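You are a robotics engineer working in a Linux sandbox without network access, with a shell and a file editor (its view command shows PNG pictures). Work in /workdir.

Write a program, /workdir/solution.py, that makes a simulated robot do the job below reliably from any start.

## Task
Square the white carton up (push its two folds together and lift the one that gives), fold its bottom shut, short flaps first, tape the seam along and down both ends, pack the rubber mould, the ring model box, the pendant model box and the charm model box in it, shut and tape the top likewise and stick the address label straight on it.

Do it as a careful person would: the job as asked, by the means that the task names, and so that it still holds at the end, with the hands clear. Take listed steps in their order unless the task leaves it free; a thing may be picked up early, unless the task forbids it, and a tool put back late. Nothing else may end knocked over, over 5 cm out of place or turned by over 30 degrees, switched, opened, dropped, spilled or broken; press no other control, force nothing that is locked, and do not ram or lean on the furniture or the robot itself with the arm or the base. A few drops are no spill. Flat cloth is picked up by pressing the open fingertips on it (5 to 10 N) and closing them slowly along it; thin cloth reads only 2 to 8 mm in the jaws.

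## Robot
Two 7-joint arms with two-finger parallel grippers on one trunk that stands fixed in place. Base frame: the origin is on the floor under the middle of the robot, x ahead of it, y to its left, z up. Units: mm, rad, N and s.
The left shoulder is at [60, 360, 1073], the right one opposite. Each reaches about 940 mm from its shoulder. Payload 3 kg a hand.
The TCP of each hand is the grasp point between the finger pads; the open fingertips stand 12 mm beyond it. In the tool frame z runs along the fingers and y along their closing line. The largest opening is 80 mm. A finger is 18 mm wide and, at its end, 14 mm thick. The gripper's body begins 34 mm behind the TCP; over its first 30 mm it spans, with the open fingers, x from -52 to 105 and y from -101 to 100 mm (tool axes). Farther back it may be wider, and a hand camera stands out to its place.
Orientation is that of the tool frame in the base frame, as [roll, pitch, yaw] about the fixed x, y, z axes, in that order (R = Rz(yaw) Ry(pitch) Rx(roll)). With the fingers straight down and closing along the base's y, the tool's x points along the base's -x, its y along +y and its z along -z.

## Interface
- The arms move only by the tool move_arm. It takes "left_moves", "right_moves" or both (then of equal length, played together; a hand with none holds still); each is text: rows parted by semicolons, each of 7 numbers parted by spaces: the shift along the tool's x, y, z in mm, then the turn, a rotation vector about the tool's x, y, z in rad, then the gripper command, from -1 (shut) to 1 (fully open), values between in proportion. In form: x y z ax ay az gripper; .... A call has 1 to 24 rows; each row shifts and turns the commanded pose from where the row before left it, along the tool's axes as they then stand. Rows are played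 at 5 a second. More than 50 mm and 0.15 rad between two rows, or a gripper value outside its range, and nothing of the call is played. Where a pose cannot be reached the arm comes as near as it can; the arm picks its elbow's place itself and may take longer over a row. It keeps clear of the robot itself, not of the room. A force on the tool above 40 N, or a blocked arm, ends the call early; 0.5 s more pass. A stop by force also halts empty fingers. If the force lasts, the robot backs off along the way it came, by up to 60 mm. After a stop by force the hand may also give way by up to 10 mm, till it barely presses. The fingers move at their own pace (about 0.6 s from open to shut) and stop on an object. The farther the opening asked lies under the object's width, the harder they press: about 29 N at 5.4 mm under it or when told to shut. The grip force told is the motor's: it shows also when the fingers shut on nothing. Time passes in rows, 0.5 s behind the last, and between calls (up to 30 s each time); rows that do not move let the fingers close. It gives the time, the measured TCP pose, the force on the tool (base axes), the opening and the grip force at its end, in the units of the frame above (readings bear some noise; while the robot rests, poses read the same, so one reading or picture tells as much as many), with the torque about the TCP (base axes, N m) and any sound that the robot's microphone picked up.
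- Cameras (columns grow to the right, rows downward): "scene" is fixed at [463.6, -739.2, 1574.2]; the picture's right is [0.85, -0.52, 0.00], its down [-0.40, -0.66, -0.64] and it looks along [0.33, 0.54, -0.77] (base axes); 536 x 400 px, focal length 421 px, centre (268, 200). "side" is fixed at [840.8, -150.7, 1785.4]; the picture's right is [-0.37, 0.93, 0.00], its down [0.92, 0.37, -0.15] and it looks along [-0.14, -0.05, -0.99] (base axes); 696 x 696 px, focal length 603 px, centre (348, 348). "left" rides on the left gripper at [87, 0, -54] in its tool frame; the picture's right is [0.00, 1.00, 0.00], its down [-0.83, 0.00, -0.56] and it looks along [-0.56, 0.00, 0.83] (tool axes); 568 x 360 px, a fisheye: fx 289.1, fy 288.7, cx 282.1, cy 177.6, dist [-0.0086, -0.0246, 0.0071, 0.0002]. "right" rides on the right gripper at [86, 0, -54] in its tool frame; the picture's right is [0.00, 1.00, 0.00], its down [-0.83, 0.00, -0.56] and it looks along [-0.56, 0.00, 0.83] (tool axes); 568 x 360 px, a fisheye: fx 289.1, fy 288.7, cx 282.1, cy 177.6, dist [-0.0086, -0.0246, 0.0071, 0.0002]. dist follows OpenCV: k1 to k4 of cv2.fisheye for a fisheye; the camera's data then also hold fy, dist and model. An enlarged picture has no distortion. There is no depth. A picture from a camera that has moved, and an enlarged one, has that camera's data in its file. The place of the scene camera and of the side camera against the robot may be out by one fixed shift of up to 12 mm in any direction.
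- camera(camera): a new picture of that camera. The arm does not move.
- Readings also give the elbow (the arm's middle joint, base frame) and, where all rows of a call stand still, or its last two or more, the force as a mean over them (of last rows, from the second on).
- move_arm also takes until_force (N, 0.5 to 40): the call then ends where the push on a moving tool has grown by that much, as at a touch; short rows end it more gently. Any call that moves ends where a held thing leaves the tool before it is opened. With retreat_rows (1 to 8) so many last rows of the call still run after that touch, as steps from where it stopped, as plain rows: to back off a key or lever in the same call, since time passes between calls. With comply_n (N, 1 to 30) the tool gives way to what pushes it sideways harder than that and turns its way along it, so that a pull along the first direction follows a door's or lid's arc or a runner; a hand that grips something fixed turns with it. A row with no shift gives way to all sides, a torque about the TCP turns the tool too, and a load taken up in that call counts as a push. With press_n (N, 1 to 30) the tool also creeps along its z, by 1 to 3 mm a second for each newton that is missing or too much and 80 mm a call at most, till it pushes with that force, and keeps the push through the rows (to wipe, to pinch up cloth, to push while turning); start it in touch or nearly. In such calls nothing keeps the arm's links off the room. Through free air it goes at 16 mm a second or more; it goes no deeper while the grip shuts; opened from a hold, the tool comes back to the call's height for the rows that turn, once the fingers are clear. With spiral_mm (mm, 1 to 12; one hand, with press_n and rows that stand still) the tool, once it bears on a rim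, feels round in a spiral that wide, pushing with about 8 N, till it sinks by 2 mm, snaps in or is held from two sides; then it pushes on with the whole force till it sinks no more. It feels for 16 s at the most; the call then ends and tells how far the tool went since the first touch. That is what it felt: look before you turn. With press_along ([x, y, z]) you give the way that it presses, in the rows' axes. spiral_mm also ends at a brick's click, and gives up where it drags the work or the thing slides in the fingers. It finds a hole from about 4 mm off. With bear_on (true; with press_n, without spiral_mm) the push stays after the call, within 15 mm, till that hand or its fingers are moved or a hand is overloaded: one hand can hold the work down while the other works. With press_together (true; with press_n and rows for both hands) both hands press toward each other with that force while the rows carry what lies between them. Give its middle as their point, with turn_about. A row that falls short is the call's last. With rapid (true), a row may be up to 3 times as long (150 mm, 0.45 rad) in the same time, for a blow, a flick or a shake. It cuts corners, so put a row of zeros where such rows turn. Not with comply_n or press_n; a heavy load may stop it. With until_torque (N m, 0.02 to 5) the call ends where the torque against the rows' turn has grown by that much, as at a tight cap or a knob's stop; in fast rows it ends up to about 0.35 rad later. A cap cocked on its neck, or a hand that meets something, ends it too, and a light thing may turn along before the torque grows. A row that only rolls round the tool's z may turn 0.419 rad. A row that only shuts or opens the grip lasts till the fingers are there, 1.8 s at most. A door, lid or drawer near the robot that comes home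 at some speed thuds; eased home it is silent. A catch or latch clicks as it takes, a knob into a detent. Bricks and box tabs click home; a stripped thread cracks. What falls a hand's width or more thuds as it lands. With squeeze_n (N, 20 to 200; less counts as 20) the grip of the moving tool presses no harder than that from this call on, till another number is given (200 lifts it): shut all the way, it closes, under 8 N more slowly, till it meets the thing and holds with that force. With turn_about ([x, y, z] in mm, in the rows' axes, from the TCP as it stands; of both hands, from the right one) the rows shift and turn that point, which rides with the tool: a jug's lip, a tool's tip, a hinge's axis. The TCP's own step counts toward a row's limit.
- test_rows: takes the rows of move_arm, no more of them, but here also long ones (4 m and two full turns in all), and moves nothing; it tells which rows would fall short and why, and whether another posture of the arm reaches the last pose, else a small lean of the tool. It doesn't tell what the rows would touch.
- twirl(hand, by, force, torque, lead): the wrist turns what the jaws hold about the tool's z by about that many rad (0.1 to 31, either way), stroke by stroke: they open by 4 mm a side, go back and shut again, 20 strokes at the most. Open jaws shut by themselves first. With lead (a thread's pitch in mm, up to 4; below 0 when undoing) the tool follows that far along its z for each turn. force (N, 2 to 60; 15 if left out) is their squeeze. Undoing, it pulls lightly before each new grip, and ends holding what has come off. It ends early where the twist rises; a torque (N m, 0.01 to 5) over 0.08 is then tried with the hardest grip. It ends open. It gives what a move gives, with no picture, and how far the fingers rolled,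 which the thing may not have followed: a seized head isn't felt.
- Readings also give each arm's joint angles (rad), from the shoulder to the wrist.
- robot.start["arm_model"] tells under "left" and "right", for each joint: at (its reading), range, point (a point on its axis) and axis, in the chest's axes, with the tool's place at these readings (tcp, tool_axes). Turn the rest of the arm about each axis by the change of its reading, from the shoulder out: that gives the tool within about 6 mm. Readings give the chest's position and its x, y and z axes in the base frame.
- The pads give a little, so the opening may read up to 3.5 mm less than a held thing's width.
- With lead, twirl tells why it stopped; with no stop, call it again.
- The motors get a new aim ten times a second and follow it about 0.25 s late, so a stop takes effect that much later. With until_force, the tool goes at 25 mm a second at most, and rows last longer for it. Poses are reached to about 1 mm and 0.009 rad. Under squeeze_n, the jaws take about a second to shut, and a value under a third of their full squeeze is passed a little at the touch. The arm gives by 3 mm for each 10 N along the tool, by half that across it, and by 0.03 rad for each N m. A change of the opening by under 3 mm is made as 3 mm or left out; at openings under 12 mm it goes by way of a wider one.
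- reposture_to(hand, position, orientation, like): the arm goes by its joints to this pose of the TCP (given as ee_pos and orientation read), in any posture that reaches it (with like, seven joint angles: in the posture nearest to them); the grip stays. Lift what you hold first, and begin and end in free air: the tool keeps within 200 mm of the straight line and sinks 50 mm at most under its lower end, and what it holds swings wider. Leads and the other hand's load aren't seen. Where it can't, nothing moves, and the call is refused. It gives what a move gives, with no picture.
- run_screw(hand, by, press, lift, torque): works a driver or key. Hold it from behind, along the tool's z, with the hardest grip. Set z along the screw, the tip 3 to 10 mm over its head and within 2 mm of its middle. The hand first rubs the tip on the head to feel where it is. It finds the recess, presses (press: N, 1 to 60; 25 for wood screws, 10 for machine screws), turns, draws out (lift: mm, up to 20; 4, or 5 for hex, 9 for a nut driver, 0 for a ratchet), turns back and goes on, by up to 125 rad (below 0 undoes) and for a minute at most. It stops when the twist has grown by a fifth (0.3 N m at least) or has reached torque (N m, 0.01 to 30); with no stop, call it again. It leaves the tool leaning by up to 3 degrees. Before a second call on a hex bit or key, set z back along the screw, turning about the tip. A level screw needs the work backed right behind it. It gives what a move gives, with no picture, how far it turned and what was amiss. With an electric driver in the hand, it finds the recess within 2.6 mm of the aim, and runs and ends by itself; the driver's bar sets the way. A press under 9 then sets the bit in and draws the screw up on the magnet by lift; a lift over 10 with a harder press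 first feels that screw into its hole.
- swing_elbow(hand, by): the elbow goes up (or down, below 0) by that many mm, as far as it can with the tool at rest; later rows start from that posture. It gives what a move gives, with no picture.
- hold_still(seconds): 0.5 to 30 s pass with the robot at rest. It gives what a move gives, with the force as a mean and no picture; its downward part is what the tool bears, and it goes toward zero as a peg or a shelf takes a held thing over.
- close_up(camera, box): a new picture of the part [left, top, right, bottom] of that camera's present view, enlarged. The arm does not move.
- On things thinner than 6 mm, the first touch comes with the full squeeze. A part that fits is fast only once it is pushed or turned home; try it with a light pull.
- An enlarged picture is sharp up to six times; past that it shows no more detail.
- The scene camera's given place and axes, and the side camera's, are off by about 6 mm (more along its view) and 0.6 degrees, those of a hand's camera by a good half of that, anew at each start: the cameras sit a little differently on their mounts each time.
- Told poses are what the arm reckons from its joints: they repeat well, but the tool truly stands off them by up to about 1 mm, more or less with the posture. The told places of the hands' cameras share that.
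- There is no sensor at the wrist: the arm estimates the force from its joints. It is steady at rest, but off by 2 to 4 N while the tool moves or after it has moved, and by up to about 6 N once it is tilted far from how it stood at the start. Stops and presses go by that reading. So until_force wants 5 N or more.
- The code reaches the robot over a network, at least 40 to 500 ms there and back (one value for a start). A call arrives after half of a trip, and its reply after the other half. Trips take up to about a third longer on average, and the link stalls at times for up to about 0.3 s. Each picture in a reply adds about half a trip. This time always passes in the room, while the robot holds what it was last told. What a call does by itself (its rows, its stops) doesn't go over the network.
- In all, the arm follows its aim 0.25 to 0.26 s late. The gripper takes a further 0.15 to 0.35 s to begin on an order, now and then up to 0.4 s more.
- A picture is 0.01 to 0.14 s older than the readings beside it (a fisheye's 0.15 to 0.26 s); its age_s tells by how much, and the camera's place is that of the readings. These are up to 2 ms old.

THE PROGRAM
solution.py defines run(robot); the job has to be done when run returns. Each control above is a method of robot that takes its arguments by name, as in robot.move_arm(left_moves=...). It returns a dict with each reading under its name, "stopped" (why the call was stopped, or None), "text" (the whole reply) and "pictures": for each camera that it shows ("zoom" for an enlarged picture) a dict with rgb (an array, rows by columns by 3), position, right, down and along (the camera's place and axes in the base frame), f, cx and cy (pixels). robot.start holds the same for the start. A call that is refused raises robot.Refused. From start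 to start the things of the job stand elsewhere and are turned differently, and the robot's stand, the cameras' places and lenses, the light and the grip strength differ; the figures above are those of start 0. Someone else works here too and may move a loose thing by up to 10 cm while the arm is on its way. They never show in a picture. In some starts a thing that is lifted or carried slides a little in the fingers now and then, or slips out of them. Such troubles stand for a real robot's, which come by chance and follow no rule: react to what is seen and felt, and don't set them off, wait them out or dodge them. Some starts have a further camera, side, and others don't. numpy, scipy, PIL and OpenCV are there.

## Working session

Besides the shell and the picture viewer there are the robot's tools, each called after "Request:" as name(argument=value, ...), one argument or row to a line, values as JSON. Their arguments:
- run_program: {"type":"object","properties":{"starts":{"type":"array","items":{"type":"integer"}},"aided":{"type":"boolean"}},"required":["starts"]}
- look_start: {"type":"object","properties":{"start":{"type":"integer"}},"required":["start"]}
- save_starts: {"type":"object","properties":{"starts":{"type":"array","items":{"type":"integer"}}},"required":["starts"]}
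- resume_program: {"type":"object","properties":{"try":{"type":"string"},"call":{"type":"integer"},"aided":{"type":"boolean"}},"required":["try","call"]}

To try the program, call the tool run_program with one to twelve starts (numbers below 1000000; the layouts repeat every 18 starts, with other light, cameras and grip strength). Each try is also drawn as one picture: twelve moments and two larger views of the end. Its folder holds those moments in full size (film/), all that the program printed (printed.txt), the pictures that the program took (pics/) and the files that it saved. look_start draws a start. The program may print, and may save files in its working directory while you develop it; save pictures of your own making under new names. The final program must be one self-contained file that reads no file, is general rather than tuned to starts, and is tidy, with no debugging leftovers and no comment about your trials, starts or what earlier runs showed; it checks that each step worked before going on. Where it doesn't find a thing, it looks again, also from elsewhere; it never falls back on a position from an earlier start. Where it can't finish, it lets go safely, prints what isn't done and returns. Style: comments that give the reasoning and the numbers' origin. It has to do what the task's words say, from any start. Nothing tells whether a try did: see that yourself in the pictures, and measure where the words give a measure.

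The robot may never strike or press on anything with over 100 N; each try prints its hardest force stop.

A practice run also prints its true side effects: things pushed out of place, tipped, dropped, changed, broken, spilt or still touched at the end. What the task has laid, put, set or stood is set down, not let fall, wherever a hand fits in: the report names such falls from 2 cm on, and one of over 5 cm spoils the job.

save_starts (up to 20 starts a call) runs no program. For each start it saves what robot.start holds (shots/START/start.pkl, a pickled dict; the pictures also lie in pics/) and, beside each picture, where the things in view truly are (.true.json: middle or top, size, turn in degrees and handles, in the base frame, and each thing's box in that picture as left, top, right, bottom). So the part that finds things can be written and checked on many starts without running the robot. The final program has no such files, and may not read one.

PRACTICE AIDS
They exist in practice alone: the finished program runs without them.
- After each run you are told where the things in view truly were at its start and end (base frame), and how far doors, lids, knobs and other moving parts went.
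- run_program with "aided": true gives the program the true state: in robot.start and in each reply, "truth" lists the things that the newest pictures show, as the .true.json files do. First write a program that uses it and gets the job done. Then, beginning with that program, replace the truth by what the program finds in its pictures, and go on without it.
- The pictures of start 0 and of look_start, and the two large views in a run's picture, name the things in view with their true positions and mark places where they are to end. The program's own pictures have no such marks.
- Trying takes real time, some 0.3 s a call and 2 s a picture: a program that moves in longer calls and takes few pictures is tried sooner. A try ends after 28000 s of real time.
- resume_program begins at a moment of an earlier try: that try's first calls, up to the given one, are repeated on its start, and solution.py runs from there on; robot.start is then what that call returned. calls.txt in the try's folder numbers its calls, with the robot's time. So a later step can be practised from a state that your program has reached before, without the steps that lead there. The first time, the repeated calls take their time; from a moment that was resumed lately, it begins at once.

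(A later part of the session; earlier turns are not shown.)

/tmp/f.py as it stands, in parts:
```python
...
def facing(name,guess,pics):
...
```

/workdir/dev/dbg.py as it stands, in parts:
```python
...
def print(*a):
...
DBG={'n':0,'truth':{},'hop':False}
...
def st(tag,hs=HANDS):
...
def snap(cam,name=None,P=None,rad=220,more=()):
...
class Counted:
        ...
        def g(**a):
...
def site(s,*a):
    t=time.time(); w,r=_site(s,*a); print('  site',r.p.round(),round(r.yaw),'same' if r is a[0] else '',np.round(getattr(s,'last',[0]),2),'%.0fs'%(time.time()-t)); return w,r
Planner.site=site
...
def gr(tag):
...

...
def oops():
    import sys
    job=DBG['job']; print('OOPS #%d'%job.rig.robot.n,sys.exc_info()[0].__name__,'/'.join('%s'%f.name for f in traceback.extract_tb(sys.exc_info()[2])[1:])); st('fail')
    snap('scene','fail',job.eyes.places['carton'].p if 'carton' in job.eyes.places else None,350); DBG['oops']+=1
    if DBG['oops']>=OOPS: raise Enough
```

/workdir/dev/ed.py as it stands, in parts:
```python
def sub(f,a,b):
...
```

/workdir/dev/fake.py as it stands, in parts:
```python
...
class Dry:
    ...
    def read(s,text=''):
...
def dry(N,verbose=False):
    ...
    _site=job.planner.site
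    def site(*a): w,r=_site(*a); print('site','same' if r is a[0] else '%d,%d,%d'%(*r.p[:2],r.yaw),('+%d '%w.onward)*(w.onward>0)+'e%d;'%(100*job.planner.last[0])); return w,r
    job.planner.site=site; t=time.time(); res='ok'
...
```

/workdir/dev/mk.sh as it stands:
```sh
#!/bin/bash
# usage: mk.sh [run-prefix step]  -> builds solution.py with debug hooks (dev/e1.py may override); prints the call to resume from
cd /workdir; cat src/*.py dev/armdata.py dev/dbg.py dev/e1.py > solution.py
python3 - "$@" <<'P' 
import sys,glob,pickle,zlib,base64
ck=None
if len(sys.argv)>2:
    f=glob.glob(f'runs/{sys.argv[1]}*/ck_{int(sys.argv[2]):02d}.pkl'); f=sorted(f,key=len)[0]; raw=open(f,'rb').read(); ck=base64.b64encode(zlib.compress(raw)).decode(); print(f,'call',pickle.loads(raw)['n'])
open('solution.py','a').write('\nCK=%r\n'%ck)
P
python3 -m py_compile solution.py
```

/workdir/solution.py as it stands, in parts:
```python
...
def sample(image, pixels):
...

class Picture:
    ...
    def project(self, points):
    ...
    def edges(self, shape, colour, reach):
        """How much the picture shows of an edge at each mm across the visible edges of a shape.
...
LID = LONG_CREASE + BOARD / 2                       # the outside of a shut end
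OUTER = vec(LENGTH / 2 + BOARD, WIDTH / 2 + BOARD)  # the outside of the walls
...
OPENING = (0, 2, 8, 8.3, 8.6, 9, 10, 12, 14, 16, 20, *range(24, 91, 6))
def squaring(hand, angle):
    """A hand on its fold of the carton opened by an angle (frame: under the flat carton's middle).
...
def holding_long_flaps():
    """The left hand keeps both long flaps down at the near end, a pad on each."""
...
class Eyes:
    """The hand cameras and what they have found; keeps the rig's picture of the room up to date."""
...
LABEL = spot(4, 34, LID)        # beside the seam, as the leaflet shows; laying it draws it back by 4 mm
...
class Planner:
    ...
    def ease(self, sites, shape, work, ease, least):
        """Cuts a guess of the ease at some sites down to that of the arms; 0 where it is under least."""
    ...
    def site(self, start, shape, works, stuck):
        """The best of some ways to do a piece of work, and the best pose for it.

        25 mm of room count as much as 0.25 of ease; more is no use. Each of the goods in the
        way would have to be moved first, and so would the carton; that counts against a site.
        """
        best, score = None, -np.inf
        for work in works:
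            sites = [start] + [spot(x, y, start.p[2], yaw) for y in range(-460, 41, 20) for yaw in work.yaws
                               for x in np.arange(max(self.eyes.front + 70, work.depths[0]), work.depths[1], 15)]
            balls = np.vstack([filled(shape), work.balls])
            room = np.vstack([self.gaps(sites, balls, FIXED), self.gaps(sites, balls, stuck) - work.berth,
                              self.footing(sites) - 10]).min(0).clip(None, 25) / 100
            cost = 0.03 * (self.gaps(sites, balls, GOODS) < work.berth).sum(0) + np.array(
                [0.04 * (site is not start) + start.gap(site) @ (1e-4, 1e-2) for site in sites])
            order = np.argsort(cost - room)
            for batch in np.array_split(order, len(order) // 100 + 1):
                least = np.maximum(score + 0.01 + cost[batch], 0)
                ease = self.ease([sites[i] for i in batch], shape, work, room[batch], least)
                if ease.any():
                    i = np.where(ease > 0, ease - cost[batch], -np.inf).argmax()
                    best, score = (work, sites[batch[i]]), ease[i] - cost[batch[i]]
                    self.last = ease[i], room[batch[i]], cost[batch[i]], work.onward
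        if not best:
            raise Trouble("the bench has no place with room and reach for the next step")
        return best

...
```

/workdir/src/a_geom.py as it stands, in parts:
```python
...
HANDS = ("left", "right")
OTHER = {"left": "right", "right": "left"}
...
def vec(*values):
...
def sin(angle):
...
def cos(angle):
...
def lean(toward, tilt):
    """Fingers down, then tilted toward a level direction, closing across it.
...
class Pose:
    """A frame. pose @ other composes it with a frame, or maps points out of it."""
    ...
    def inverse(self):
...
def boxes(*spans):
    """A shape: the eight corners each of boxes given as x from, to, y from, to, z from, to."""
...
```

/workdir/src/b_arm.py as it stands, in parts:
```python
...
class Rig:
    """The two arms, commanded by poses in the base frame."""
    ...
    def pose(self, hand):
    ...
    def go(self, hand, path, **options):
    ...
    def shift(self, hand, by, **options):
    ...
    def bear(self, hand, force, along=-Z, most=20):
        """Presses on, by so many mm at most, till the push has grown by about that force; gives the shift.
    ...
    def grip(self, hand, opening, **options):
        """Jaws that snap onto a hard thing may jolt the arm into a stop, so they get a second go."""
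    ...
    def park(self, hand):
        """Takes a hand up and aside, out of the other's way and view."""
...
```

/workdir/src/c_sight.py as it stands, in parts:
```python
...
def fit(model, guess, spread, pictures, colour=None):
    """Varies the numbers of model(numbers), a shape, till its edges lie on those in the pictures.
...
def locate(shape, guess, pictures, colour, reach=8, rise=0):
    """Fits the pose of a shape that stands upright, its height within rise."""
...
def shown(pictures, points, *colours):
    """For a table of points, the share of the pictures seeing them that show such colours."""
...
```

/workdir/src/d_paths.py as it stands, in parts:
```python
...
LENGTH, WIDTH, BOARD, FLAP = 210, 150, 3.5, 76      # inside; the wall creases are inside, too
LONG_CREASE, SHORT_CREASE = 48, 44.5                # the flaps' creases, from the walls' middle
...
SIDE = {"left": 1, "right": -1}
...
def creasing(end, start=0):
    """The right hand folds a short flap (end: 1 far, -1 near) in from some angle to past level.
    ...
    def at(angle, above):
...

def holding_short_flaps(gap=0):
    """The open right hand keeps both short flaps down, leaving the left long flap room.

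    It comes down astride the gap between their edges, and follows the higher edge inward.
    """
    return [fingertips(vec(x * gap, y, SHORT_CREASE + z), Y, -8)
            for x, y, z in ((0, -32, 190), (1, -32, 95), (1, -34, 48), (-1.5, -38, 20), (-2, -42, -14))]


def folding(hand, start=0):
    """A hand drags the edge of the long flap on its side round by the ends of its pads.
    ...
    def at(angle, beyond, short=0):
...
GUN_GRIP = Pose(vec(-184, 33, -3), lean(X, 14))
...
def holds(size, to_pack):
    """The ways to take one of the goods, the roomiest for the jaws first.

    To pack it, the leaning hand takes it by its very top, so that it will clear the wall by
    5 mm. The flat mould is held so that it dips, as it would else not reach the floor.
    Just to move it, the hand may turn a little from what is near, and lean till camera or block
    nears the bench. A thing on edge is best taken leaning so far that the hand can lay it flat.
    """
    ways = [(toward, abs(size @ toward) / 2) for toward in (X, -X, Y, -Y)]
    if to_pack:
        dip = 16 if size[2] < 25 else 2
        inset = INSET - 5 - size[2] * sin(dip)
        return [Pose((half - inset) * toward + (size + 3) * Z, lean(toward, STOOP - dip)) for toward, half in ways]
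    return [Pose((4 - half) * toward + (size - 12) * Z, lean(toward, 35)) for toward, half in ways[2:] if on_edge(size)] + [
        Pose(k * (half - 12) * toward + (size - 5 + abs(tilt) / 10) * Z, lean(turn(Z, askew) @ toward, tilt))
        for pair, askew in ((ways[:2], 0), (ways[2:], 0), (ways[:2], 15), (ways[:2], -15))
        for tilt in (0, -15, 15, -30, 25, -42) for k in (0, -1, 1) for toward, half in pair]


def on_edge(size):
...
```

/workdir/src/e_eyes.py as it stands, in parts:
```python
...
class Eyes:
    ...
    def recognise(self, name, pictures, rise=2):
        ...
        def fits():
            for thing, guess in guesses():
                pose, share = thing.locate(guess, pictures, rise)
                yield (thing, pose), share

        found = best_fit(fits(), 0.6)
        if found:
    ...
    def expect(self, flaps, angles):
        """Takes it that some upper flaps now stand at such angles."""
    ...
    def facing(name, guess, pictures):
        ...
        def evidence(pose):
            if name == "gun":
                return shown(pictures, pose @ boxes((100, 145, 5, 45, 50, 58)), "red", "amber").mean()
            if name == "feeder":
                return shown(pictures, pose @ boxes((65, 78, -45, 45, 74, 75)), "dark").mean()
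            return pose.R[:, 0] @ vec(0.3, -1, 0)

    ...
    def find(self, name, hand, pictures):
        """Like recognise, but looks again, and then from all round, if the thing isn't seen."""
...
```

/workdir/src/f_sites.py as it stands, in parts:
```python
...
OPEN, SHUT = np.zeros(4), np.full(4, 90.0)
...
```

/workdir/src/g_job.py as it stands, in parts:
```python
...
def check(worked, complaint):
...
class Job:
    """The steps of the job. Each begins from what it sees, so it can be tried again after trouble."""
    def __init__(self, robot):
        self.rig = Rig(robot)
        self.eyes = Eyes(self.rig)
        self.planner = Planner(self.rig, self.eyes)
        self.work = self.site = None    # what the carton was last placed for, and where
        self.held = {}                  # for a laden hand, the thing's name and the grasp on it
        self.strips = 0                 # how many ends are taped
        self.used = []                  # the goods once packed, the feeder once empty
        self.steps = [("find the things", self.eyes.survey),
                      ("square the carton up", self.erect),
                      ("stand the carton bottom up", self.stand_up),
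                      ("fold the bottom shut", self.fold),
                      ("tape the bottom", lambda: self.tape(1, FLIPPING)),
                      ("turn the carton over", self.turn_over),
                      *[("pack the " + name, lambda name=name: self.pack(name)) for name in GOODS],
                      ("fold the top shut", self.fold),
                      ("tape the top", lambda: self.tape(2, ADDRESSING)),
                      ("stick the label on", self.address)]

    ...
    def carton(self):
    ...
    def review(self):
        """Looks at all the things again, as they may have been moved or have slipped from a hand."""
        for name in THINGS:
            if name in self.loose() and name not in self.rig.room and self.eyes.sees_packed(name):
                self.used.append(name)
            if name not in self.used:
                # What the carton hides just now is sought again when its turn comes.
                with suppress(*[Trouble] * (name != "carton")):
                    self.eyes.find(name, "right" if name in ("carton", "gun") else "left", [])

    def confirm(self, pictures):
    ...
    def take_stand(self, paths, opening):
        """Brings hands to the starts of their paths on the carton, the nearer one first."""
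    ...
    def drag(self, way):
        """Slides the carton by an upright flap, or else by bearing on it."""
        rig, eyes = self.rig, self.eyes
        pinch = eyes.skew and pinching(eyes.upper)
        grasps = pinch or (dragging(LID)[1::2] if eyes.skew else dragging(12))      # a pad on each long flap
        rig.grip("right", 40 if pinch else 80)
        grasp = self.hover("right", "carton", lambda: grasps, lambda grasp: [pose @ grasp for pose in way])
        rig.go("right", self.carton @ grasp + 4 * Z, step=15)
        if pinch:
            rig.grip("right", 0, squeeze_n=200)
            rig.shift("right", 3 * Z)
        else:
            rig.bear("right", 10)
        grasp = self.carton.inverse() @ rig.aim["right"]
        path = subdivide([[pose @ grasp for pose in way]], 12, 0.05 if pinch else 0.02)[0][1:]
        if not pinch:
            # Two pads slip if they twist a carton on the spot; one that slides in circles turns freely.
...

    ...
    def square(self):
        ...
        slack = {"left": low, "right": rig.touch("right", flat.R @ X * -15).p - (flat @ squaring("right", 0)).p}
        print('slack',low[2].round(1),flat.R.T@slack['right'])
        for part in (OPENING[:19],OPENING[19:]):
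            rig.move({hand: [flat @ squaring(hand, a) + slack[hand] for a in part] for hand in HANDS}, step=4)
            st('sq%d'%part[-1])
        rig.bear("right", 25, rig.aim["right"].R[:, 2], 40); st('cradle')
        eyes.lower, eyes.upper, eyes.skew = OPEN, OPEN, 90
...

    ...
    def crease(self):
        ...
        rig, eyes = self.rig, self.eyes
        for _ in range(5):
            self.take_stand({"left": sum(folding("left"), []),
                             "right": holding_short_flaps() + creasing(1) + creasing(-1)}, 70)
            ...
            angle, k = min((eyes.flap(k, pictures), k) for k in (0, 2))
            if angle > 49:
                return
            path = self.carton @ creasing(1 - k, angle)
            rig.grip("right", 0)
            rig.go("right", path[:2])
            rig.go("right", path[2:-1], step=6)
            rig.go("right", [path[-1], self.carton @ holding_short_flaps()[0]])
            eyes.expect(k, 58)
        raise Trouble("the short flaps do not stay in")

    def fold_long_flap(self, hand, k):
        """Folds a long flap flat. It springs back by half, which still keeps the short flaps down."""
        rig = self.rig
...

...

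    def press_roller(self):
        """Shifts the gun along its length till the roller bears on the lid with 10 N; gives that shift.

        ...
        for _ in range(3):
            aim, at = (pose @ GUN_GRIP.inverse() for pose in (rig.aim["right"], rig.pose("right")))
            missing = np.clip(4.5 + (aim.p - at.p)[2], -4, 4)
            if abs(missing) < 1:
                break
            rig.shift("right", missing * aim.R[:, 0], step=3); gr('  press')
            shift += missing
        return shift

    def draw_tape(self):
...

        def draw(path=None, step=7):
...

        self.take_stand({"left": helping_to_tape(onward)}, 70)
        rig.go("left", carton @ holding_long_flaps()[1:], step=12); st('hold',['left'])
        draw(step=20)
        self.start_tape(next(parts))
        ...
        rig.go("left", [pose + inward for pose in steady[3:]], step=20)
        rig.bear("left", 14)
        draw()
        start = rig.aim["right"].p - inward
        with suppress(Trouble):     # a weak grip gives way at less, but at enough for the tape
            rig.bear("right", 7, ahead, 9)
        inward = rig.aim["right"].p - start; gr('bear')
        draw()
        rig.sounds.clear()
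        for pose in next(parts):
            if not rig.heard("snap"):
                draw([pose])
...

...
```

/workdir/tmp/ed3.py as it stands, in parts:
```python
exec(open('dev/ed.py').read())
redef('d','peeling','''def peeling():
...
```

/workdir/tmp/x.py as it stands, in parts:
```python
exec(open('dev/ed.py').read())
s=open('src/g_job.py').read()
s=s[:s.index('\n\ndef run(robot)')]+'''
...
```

```bash
cd /workdir; export OMP_NUM_THREADS=1; python3 - <<'P'
exec(open('dev/ed.py').read())
sub('e','''                pose, share = thing.locate(guess, pictures, rise)
                yield (thing, pose), share
''','''                pose, share = thing.locate(guess, pictures, rise)
                # The label's red band is too narrow to tell its ends apart before the fit.
                yield (thing, self.facing(name, pose, pictures) if name == "feeder" else pose), share
''')
sub('e','''                return shown(pictures, pose @ boxes((65, 78, -45, 45, 74, 75)), "dark").mean()''',
'''                return shown(pictures, pose @ boxes((-17, -10, -28, 28, 74, 75)), "red").mean()''')
sub('g','''                # What the carton hides just now is sought again when its turn comes.
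                with suppress(*[Trouble] * (name != "carton")):
                    self.eyes.find(name, "right" if name in ("carton", "gun") else "left", [])
''','''                hand = "right" if name in ("carton", "gun") else "left"
                self.rig.park(OTHER[hand])
                # What the carton hides just now is sought again when its turn comes.
                with suppress(*[Trouble] * (name != "carton")):
                    self.eyes.find(name, hand, [])
''')
sub('g','''        else:
            rig.bear("right", 10)
''','''        else:
            # A carton that stands on its flaps has them bent under by the drag of 10 N.
            rig.bear("right", 6 if eyes.lower is OPEN else 10)
''')
sub('d','''def holding_short_flaps(gap=0):''','''def spreading(hand):
    """A hand hooks its fingers over the long flap on its side and bends it out; it stays at about 6 degrees."""
    inward = -SIDE[hand] * Y
    R = lean(inward, 45)
    return [Pose((FLAP * sin(angle) - WIDTH / 2) * inward + (LONG_CREASE + FLAP * cos(angle) + above) * Z
                 - R @ vec(9, 0, -2), R)
            for angle, above in ((-30, 100), (11, 30), (11, 0), (0, 0), (-11, 0), (-22, 0))]


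def holding_short_flaps(gap=0):''')
sub('g','''            if angle > 49:
                return
            path = self.carton @ creasing(1 - k, angle)
            rig.grip("right", 0)
            rig.go("right", path[:2])
            rig.go("right", path[2:-1], step=6)
''','''            if angle > 49:
                return
            # The short flaps pass the long ones by 2 mm, which a lean of 1.6 degrees uses up.
            if self.jammed or eyes.upper[1::2].max() > 1.6:
                self.spread()
                continue
            path = self.carton @ creasing(1 - k, angle)
            rig.grip("right", 0)
            rig.go("right", path[:2])
            self.jammed = rig.go("right", path[2:-1], step=6, until_force=28)
            check(not self.jammed, "a short flap is caught on a long one")
''')
sub('g','''        for _ in range(5):
            self.take_stand({"left": sum(folding("left"), []),''','''        for _ in range(7):
            self.take_stand({"left": sum(folding("left"), []),''')
sub('g','''    def fold_long_flap(self, hand, k):''','''    def spread(self):
        """Bends both long flaps outward at once, so that each hand holds the carton against the other."""
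        self.take_stand({hand: spreading(hand) for hand in HANDS}, 70)
        self.rig.move({hand: self.carton @ (spreading(hand) + spreading(hand)[::-1]) for hand in HANDS}, step=8)
        self.eyes.expect([1, 3], -6)
        self.jammed = False

    def fold_long_flap(self, hand, k):''')
sub('g','''        self.strips = 0                 # how many ends are taped
''','''        self.jammed = False             # whether a short flap would not pass the long ones
        self.strips = 0                 # how many ends are taped
''')
sub('g','''        rig.bear("left", 14)
        draw()
        start = rig.aim["right"].p - inward
        with suppress(Trouble):     # a weak grip gives way at less, but at enough for the tape
            rig.bear("right", 7, ahead, 9)
''','''        rig.bear("left", 14)
        inward -= 5 * ahead
        draw()
        start = rig.aim["right"].p - inward
        for _ in range(3):
            if self.roller_lag() > 5:
                rig.shift("right", -5 * ahead, step=5); gr('  CAUGHT')
        with suppress(Trouble):     # a weak grip gives way at less, but at enough for the tape
            rig.bear("right", 7, ahead, 14)
''')
sub('g','''    def press_roller(self):''','''    def roller_lag(self):
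        """How far the carton holds the roller above where it was sent."""
        return ((self.rig.pose("right") @ GUN_GRIP.inverse()).p - (self.rig.aim["right"] @ GUN_GRIP.inverse()).p)[2]

    def press_roller(self):''')
sub('g','''            aim, at = (pose @ GUN_GRIP.inverse() for pose in (rig.aim["right"], rig.pose("right")))
            missing = np.clip(4.5 + (aim.p - at.p)[2], -4, 4)
            if abs(missing) < 1:
                break
            rig.shift("right", missing * aim.R[:, 0], step=3); gr('  press')
''','''            missing = np.clip(4.5 - self.roller_lag(), -4, 4)
            if abs(missing) < 1:
                break
            rig.shift("right", missing * rig.aim["right"].R @ GUN_GRIP.R[0], step=3); gr('  press')
''')
P
cat > dev/e1.py <<'P'
UNTIL=12
_mv=Rig.move
def move(s,paths,**k):
    if len(paths)==2 and k.get('step')==8 and len(paths['left'])==12:
        _mv(s,{h:p[:3] for h,p in paths.items()},**k); st('sp3'); _mv(s,{h:p[3:6] for h,p in paths.items()},**k); st('sp6'); snap('scene','sp',DBG['job'].carton.p,250)
        return _mv(s,{h:p[6:] for h,p in paths.items()},**k)
    return _mv(s,paths,**k)
Rig.move=move
P
dev/mk.sh 094_start9 10
```

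```text
runs/094_start9/ck_10.pkl call 693
```

Request:
resume_program(
  try="094_start9",
  call=693,
  aided=true,
)

```text
start 9: the program ran to its end; ended at 1829 s after 276 calls; force stops 1, the hardest at 40 N; side effects: none; picture: runs/095_start9/film.png
truly, at the start (base frame, mm): white carton middle [493.0, -248.0, 742.0], turned -88.0 degrees; rubber mould middle [432.0, -77.0, 750.0], turned 109.0 degrees; white carton inside top [451.0, -249.0, 818.0], turned -88.0 degrees; ring model box middle [503.0, 37.0, 758.0], turned -71.0 degrees; pendant model box middle [442.0, 172.0, 755.0], turned -127.0 degrees; charm model box middle [628.0, 43.0, 755.0], turned -95.0 degrees; address label middle [681.0, -118.0, 815.0], turned -117.0 degrees; white carton back top flap middle [584.0, -395.0, 751.0], turned to 0.0 degrees (shut 90.0, open 0.0); white carton right top flap middle [581.0, -425.0, 744.0], turned to -0.0 degrees (shut 90.0, open 0.0); white carton back wall middle [497.0, -398.0, 751.0], turned to 178.0 degrees (shut 90.0, open 0.0); white carton front top flap middle [579.0, -245.0, 742.0], turned to 0.0 degrees (shut 90.0, open 0.0); white carton right wall middle [498.0, -428.0, 744.0], turned to 2.0 degrees (shut 90.0, open 0.0); white carton left top flap middle [574.0, -215.0, 748.0], turned to 0.0 degrees (shut 90.0, open 0.0); white carton left wall middle [492.0, -218.0, 748.0], turned to 2.0 degrees (shut 90.0, open 0.0); white carton back bottom flap middle [411.0, -401.0, 751.0], turned to 0.0 degrees (shut 90.0, open 0.0); white carton right bottom flap middle [416.0, -431.0, 744.0], turned to -0.0 degrees (shut 90.0, open 0.0)
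truly, at the end (base frame, mm): white carton middle [512.0, -56.0, 790.0], turned -180.0 degrees; rubber mould middle [512.0, 62.0, 754.0], turned -179.0 degrees; white carton inside top [512.0, 21.0, 748.0], turned -180.0 degrees; ring model box middle [511.0, -22.0, 762.0], turned -179.0 degrees; pendant model box middle [510.0, 67.0, 779.0], turned -179.0 degrees; charm model box middle [510.0, -18.0, 794.0], turned 91.0 degrees; address label middle [681.0, -118.0, 815.0], turned -117.0 degrees; white carton left top flap middle [579.0, 21.0, 834.0], turned to 89.9 degrees (shut 90.0, open 0.0); white carton left wall middle [617.0, 22.0, 790.0], turned to 88.9 degrees (shut 90.0, open 0.0); white carton front top flap middle [512.0, -17.0, 838.0], turned to 90.3 degrees (shut 90.0, open 0.0); white carton back top flap middle [509.0, 60.0, 838.0], turned to 90.3 degrees (shut 90.0, open 0.0); white carton left bottom flap middle [579.0, 21.0, 745.0], turned to 89.7 degrees (shut 90.0, open 0.0); white carton back wall middle [509.0, 98.0, 790.0], turned to 91.1 degrees (shut 90.0, open 0.0); white carton right top flap middle [442.0, 21.0, 834.0], turned to 89.9 degrees (shut 90.0, open 0.0); label feeder middle [704.0, -130.0, 777.0], turned -117.0 degrees; white carton front bottom flap middle [512.0, -17.0, 742.0], turned to 90.0 degrees (shut 90.0, open 0.0)
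truly, parts that move: white carton back top flap turns from 90 (shut) to 0 (open) degrees: 0 at the start, -22.9 to 90.3 on the way, 90.3 at the end; white carton right top flap turns from 90 (shut) to 0 (open) degrees: -0 at the start, -0.2 to 106.8 on the way, 89.9 at the end; white carton back wall turns from 90 (shut) to 0 (open) degrees: 178 at the start, 80.7 to 178 on the way, 91.1 at the end; white carton front top flap turns from 90 (shut) to 0 (open) degrees: 0 at the start, -19.3 to 90.3 on the way, 90.3 at the end; white carton right wall turns from 90 (shut) to 0 (open) degrees: 2 at the start, 2 to 99.3 on the way, 88.9 at the end; white carton left top flap turns from 90 (shut) to 0 (open) degrees: 0 at the start, -0.2 to 106.3 on the way, 89.9 at the end; white carton left wall turns from 90 (shut) to 0 (open) degrees: 2 at the start, 2 to 99.3 on the way, 88.9 at the end; white carton back bottom flap turns from 90 (shut) to 0 (open) degrees: 0 at the start, -1.5 to 90.3 on the way, 90 at the end
```

```bash
cd /workdir; cut -c1-190 runs/095*/log.txt | grep -v 'heard rip$\|INHAND'
```

```text
== 10 fold the top shut #693 t=1309
  see carton #696 [ 459.9 -144.6  789.5] -11.9 moved 3.1 0.2 q94/1 sk90.7 [-1. -2.  1.  4.] TRUE [ 460.5 -143.5  790. ] y168.0 sk[88.6] Kb90 Kt-1 ft3 rb90 
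  see gun #700 [ 561.6 -702.6  739.8] 5.4 moved 1.4 0.3 q95/1 
  see feeder #706 [ 681.8 -118.4  739.8] -27.3 moved 0.2 0.1 q93/1 
  site [540.  40. 790.] 4  [ 0.25  0.25  0.06 40.  ] 23s
  see carton #716 [ 461.4 -144.1  789.5] -11.4 moved 1.7 0.5 q96/1 sk91.2 [-0. -2. -0.  3.] TRUE [ 460.5 -143.5  790. ] y168.0 sk[88.6] Kt-1 fb90 ft3 rb90 
  see carton #725 [541.   42.3 789.5] 4.1 moved 2.5 0.1 q96/1 sk91.2 [ 1. -2.  2.  3.] TRUE [540.   41.5 790. ] y-176.0 sk[88.6] Kt-1 fb90 ft3 lb90 
  see carton #736 [539.6  41.4 789.5] 3.9 moved 1.7 0.2 q98/1 sk91.3 [-0. -0. -0.  3.] TRUE [540.   41.5 790. ] y-176.0 sk[88.6] Kt-1 fb90 ft3 lb90 
sp3 t=1410 l p[536.3  94.4 916.8] F[ 0.  -0.2 -0.5] o69.9 | r p[542.2 -11.7 916.7] F[ 0.  -2.7 -1. ] o70.3
sp6 t=1412 l p[532.5 135.6 913.1] F[ 0.9 -4.5  1.3] o69.9 | r p[545.  -53.4 915. ] F[0.3 1.6 7. ] o70.1
  T v01_sp carton [546, -37, 790] y-176.0 t90 Kbf=90 Ktf=-23 fbf=90 ftf=-19 lw=88.5
  see carton #752 [539.3  39.4 789.5] 3.7 moved 2.0 0.2 q97/1 sk91.3 [-0. -7. -0. -7.] TRUE [539.8  39.2 790. ] y-176.0 sk[88.5] Kt-8 fb90 ft-7 lb90 
  see carton #764 [536.7  38.  789.5] 3.7 moved 3.0 0.0 q98/1 sk91.3 [-0. -7. 55. -7.] TRUE [537.2  37.8 790. ] y-176.0 sk[88.5] Kt-8 fb90 ft-6 lb90 rt54 
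  see carton #776 [538.2  39.  789.5] 4.1 moved 1.8 0.4 q97/1 sk91.5 [53. -7. 54. -7.] TRUE [538.5  38.8 790. ] y-176.0 sk[88.5] Kt-8 fb90 ft-6 lt54 rb90 rt54 
hold t=1473 r p[539.2  -0.1 834.9] F[-1.4  2.9  7.5] o79.9
f40 t=1481 l p[536.5  76.3 903.5] F[1.2 1.5 3.6] o69.9
f95 t=1488 l p[537.8  52.5 853.9] F[ 2.  -2.6  8.5] o69.9
  see carton #792 [538.3  34.7 789.5] 4.2 moved 4.3 0.1 q97/1 sk91.6 [85. 42. 85. -5.] TRUE [538.5  36.5 790. ] y-176.0 sk[88.5] Kt43 fb90 ft-6 lt85 rt88 
f40 t=1507 r p[541.5   3.7 910.5] F[-0.1  1.9 14.2] o70.0
f95 t=1510 r p[539.9  26.2 854.1] F[-1.1  1.1  8.3] o69.9
  see carton #802 [539.2  34.  789.5] 4.4 moved 1.2 0.2 q98/1 sk91.4 [88. 42. 89. 44.] TRUE [539.   35.5 790. ] y-176.0 sk[89.0] Kb90 Kt43 ft45 lt87 rt87 
== 11 tape the top #802 t=1517
  see gun #811 [ 565.5 -702.7  739.8] 5.5 moved 3.9 0.1 q92/1 
picked t=1539 r p[ 610.1 -697.1  894.7] F[-1.8 -1.6 -6.1] o22.0
  see carton #824 [538.   35.2 789.5] 4.3 moved 1.7 0.1 q94/1 sk90.6 [86. 42. 86. 45.] TRUE [539.   35.5 790. ] y-176.0 sk[89.0] Kt43 ft45 lt87 rt87 
   STOP stopped in row 11 (left hand): the force on the tool passed its limit at 40 N (the readings are from after the stop); the commanded pose is now the me
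Trouble: stopped in row 11 (left hand): the force on the tool passed its limit at 40 N (the readings are from after the stop); the commanded pose is now the measured one
OOPS #830 Trouble <lambda>/tape/draw_tape/go/move/move
fail t=1563 l p[475.3  30.5 856.3] F[0.8 1.2 9.6] o69.9 | r p[ 743.1   54.  1121.5] F[ 0.3 -4.3 -5.1] o22.0
  T v02_fail carton [546, -41, 790] y-176.0 t90 Kbf=90 Ktf=86 fbf=90 ftf=86 ltf=90 rtf=90 rw=89
  see gun #847 [ 567.7 -708.6  739.8] 6.9 moved 6.3 1.4 q91/1 
  see carton #851 [539.3  35.8 789.5] 3.9 moved 1.5 0.4 q87/1 sk91.0 [88. 46. 52. 45.] TRUE [538.8  35.5 790. ] y-176.0 sk[89.0] Kb90 Kt46 fb90 ft46 lt88 rt88 
  see gun #855 [ 564.  -708.9  739.8] 6.8 moved 3.7 0.1 q95/1 
  see feeder #862 [ 682.2 -118.2  739.8] -27.1 moved 0.5 0.2 q93/1 
  site [539.  36. 790.] 4 same [ 0.21  0.21  0.   40.  ] 18s
  see gun #871 [ 564.2 -709.4  739.8] 6.7 moved 0.5 0.2 q92/1 
picked t=1659 r p[ 608.4 -705.1  895.3] F[ 0.9 -0.8 -6.2] o22.0
  see carton #884 [539.2  34.9 789.5] 4.1 moved 0.9 0.2 q90/1 sk90.3 [85. 48. 87. 46.] TRUE [538.8  35.5 790. ] y-176.0 sk[89.0] Kt46 ft46 lt88 rt88 
hold t=1678 l p[477.2  29.2 853.2] F[ 1.8 -2.4 17.2] o69.0
draw aim [133.  -0. -60.] dev [-3.4  1.8  0.1] sw 11 F [-1.3 -4.2 -6.7] o22.0 L [ 1. -1. 17.]
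   heard rip, snap, rip
start aim [83. -0. 13.] dev [ 8.9  0.  -3. ] sw 21 F [ 7.9 -2.7 -7.5] o25.1 L [-0. -1. 17.]
draw aim [88. -0.  9.] dev [-5.6  1.3  5.7] sw 22 F [ 0.8 -2.8  2.7] o22.0 L [-1. -1. 17.]
  press aim [88. -0. 10.] dev [-6.   1.1  4.5] sw 21 F [-0.3 -3.2  0.5] o22.0 L [-0. -1. 17.]
   heard rip, rip
draw aim [40.  0. 10.] dev [-5.6  1.5  4.7] sw 16 F [-0.5 -3.8  2.2] o22.0 L [ 0. -1. 17.]
slid t=1693 l p[513.9  30.1 852.8] F[-7.5 -2.  22. ] o69.2 | r p[ 697.1   49.5 1022.8] F[-1.2 -5.8 -6.6] o22.0
   heard rip, rip, rip
   heard rip, rip
draw aim [-100.    0.   10.] dev [-0.5  2.1  4.9] sw -15 F [-0.8 -4.7  0.7] o22.0 L [-0. -0. -2.]
  see carton #898 [579.1  35.8 789.5] 4.4 moved 1.9 0.3 q93/1 sk93.3 [90. 90. 90. 90.] TRUE [576.2  37.2 790. ] y-176.0 sk[89.0] Kb90 Kt90 ft90 lt90 rt90 
draw aim [-128.    3.  -10.] dev [-2.   1.2  0.7] sw -69 F [-0.4 -4.8 -7.7] o22.0 L [-0. -1. 12.]
bear aim [-118.    3.  -10.] dev [-6.3  2.7 -3. ] sw -68 F [-6.3 -3.8 -6.1] o22.0 L [ 3. -2. 12.]
   heard rip, snap, rip
draw aim [-112.    3.  -58.] dev [-8.6  4.1 -5. ] sw -68 F [-9.  -4.1 -5.2] o22.3 L [ 5. -3. 12.]
draw aim [-118.    3.  -57.] dev [-1.7  2.   1. ] sw -45 F [-1.7 -5.6 -8.4] o22.3 L [ 5. -3. 11.]
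   heard snap
draw aim [-118.    3.  -57.] dev [-3.4  2.2  0.3] sw -40 F [-1.7 -4.7 -6.8] o22.3 L [ 5. -3. 12.]
draw aim [-142.    3.   71.] dev [1.1 2.1 1.7] sw -20 F [-0.  -5.3 -5.7] o22.1 L [ 4. -1. 13.]
  see gun #925 [ 567.1 -710.   739.8] 6.9 moved 3.0 0.2 q94/1 
  see carton #930 [578.4  37.5 789.5] 4.6 moved 1.8 0.2 q94/1 sk91.0 [90. 90. 90. 90.] TRUE [577.5  37.5 790. ] y-176.0 sk[89.0] Kb90 Kt90 fb90 ft90 lt90 rt90 
  see carton #936 [578.2  37.5 789.5] 4.6 moved 0.2 0.0 q97/1 sk91.1 [90. 90. 90. 90.] TRUE [577.5  37.5 790. ] y-176.0 sk[89.0] Kb90 Kt90 fb90 ft90 lt90 rt90 
  see gun #940 [ 566.9 -710.9  739.8] 6.7 moved 1.0 0.2 q95/1 
  see feeder #947 [ 681.9 -118.3  739.8] -27.1 moved 0.3 0.1 q92/1 
  site [510.  20. 790.] 0  [0.25 0.25 0.05 0.  ] 4s
   hop left True d0.57 err 0.08 6.8s [-0.61  1.21  1.83  1.58 -1.06  1.76  1.07] [-0.04  1.19  1.58  1.22 -1.19  1.71  1.21] 
  see carton #955 [578.1  37.4 789.5] 4.5 moved 0.2 0.1 q93/1 sk91.1 [90. 90. 90. 90.] TRUE [577.5  37.5 790. ] y-176.0 sk[89.0] Kb90 Kt90 fb90 ft90 lt90 rt90 
  see carton #963 [513.4  21.8 789.5] 0.5 moved 3.8 0.5 q90/1 sk91.3 [90. 90. 90. 90.] TRUE [510.5  21.  790. ] y-180.0 sk[88.9] Kb90 Kt90 fb90 ft90 lt90 rt90 
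  see carton #969 [511.3  20.3 789.5] 0.3 moved 2.6 0.1 q96/1 sk91.2 [90. 90. 90. 90.] TRUE [510.5  21.  790. ] y-180.0 sk[88.9] Kt90 fb90 ft90 lb90 lt90 rt90 
DONE #969 t=1829
```

```bash
cd /workdir; export OMP_NUM_THREADS=1; python3 - <<'P'
exec(open('dev/ed.py').read())
import re
f='src/g_job.py'; s=open(f).read()
s=s.replace('''        print('slack',low[2].round(1),flat.R.T@slack['right'])
        for part in (OPENING[:19],OPENING[19:]):
            rig.move({hand: [flat @ squaring(hand, a) + slack[hand] for a in part] for hand in HANDS}, step=4)
            st('sq%d'%part[-1])
''','''        rig.move({hand: [flat @ squaring(hand, a) + slack[hand] for a in OPENING] for hand in HANDS}, step=4)
''')
s=re.sub(r"; (st|gr|snap|print|oops|eyes\.shoot)\(.*",'',s)
s=re.sub(r"\n +(st|print)\('.*",'',s)
open(f,'w').write(s)
sub('f',"                    self.last = ease[i], room[batch[i]], cost[batch[i]], work.onward\n","")
sub('g','''        rig.go("left", carton @ holding_long_flaps()[1:], step=12)
''','''        _, over, down = carton @ holding_long_flaps()
        rig.go("left", [over, down + 15 * Z], step=12)
        rig.go("left", down, step=4)
''')
s=open('src/a_geom.py').read()
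open('src/a_geom.py','w').write('''"""Sets up a flat carton, packs four things in it, tapes it shut and labels it.

Only the hand cameras are used. They are calibrated against each other and a touch on the
bench, and things are found by fitting their edges. Every hand path is given in the frame of
the thing worked on. As the bench is small and the paths are long, a model of the arms chooses
a place for the carton before each piece of work, and goods that lie there are set aside.
Each step checks its result, and is tried again from what is seen if it failed.

The sizes, colours and stiffnesses below are those of the things themselves; those of the
hands, cameras and arms are from the robot's description.
"""

'''+s)
s=open('dev/dbg.py').read()
s+='''
import sys
_move=Rig.move
def move(s,paths,*a,**k):
    r=_move(s,paths,*a,**k); f=sys._getframe(1); chain=[]
    while f: chain.append(f.f_code.co_name); f=f.f_back
    who=[c for c in chain if c not in('go','shift','move')]
    if 'grip' in who[:1] and 'pick' not in who[:2]: return r
    if 'draw_tape' in who and 'travel' not in who and list(paths)==['right']: gr(who[0])
    elif 'travel' not in who and 'hover' not in who: st('  .'+'<'.join(who[:1+(who[0] in('bear','touch','grip'))])+'!'*bool(r),list(paths))
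    return r
Rig.move=move
_smooth=Job.smooth_label
def smooth(s):
    _smooth(s); g=s.carton@LABEL; print('  goal',g.p,g.yaw); snap('right','res',None,0,['address'])
Job.smooth_label=smooth
_aside=Job.set_aside
def aside(s,n,sw,hand_over=False): print('  aside',n,hand_over); return _aside(s,n,sw,hand_over)
Job.set_aside=aside
_taped=Eyes.taped
def taped(s,end,p):
    r=_taped(s,end,p); pts=np.linspace(vec(OUTER[0]*end,0,LID-4),vec(OUTER[0]*end,0,LID-96),47)+vec(0,-45,45)[:,None,None]*Y
    w=sample(p.shade,p.project(s.places['carton']@pts))@vec(0,1,-1)/1.5; print('  TAPED #%d'%s.rig.robot.n,end,r,''.join('#' if x>.35 else '.' for x in w[0]-w[1:].mean(0))); return r
Eyes.taped=taped
'''
s=s.replace("np.round(getattr(s,'last',[0]),2)","w.onward")
open('dev/dbg.py','w').write(s)
P
echo > dev/e1.py; grep -n "print(\|;" src/*.py | grep -v '"""\|#' | grep -n "print(\|); " ; awk 'length>120{print FILENAME": "FNR": "length}' src/*.py; cat > dev/final.sh <<'P'
#!/bin/bash
# builds the tidy solution.py
cd /workdir; cat src/*.py > solution.py; python3 -m py_compile solution.py; wc solution.py
P
chmod +x dev/final.sh; dev/final.sh; python3 -m pyflakes solution.py 2>&1 | head; grep -n -B3 '^# -----' solution.py | head -50
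```

```text
15:src/g_job.py:603:                print("Trouble:", trouble)
16:src/g_job.py:611:                print("Trouble:", trouble)
17:src/g_job.py:619:    print("Not done: " + "; ".join(name for name, _ in job.steps) if job.steps else "Done.")
src/d_paths.py: 239: 124
  2141  13622 105145 solution.py
python3.13: No module named pyflakes
29-    """A step did not do what it should."""
30-
31-
32:# ---------------------------------------------------------------- geometry
--
185-    return np.concatenate([centres, np.broadcast_to(balls[:, 3:], centres.shape[:-1] + (1,))], -1)
186-
187-
188:# ---------------------------------------------------------------- the arms
--
496-            self.travel(hand, [aside])
497-
498-
499:# ---------------------------------------------------------------- sight
--
775-    return mounts(x), meet(x)[1]
776-
777-
778:# ---------------------------------------------------------------- hand paths
--
1068-    return [fingertips(vec(x + (z - 4) * sin(tilt), 0, z), -X, tilt) for z in (90, 4)]
1069-
1070-
1071:# ---------------------------------------------------------------- finding things
--
1376-        return sorted(points[room > margin], key=lambda p: norm((p - near)[:2]))
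1377-
1378-
1379:# ---------------------------------------------------------------- choosing where to work
--
1520-        return max(ways, key=lambda each: each[0])[1]
1521-
1522-
1523:# ---------------------------------------------------------------- the job
```

```bash
cd /workdir; python3 - <<'P'
exec(open('dev/ed.py').read())
sub('d','''    return [Pose((4 - half) * toward + (size - 12) * Z, lean(toward, 35)) for toward, half in ways[2:] if on_edge(size)] + [
''','''    righting = [Pose((4 - half) * toward + (size - 12) * Z, lean(toward, 35)) for toward, half in ways[2:]]
    return (righting if on_edge(size) else []) + [
''')
P
dev/final.sh
```

```text
  2142  13627 105179 solution.py
```

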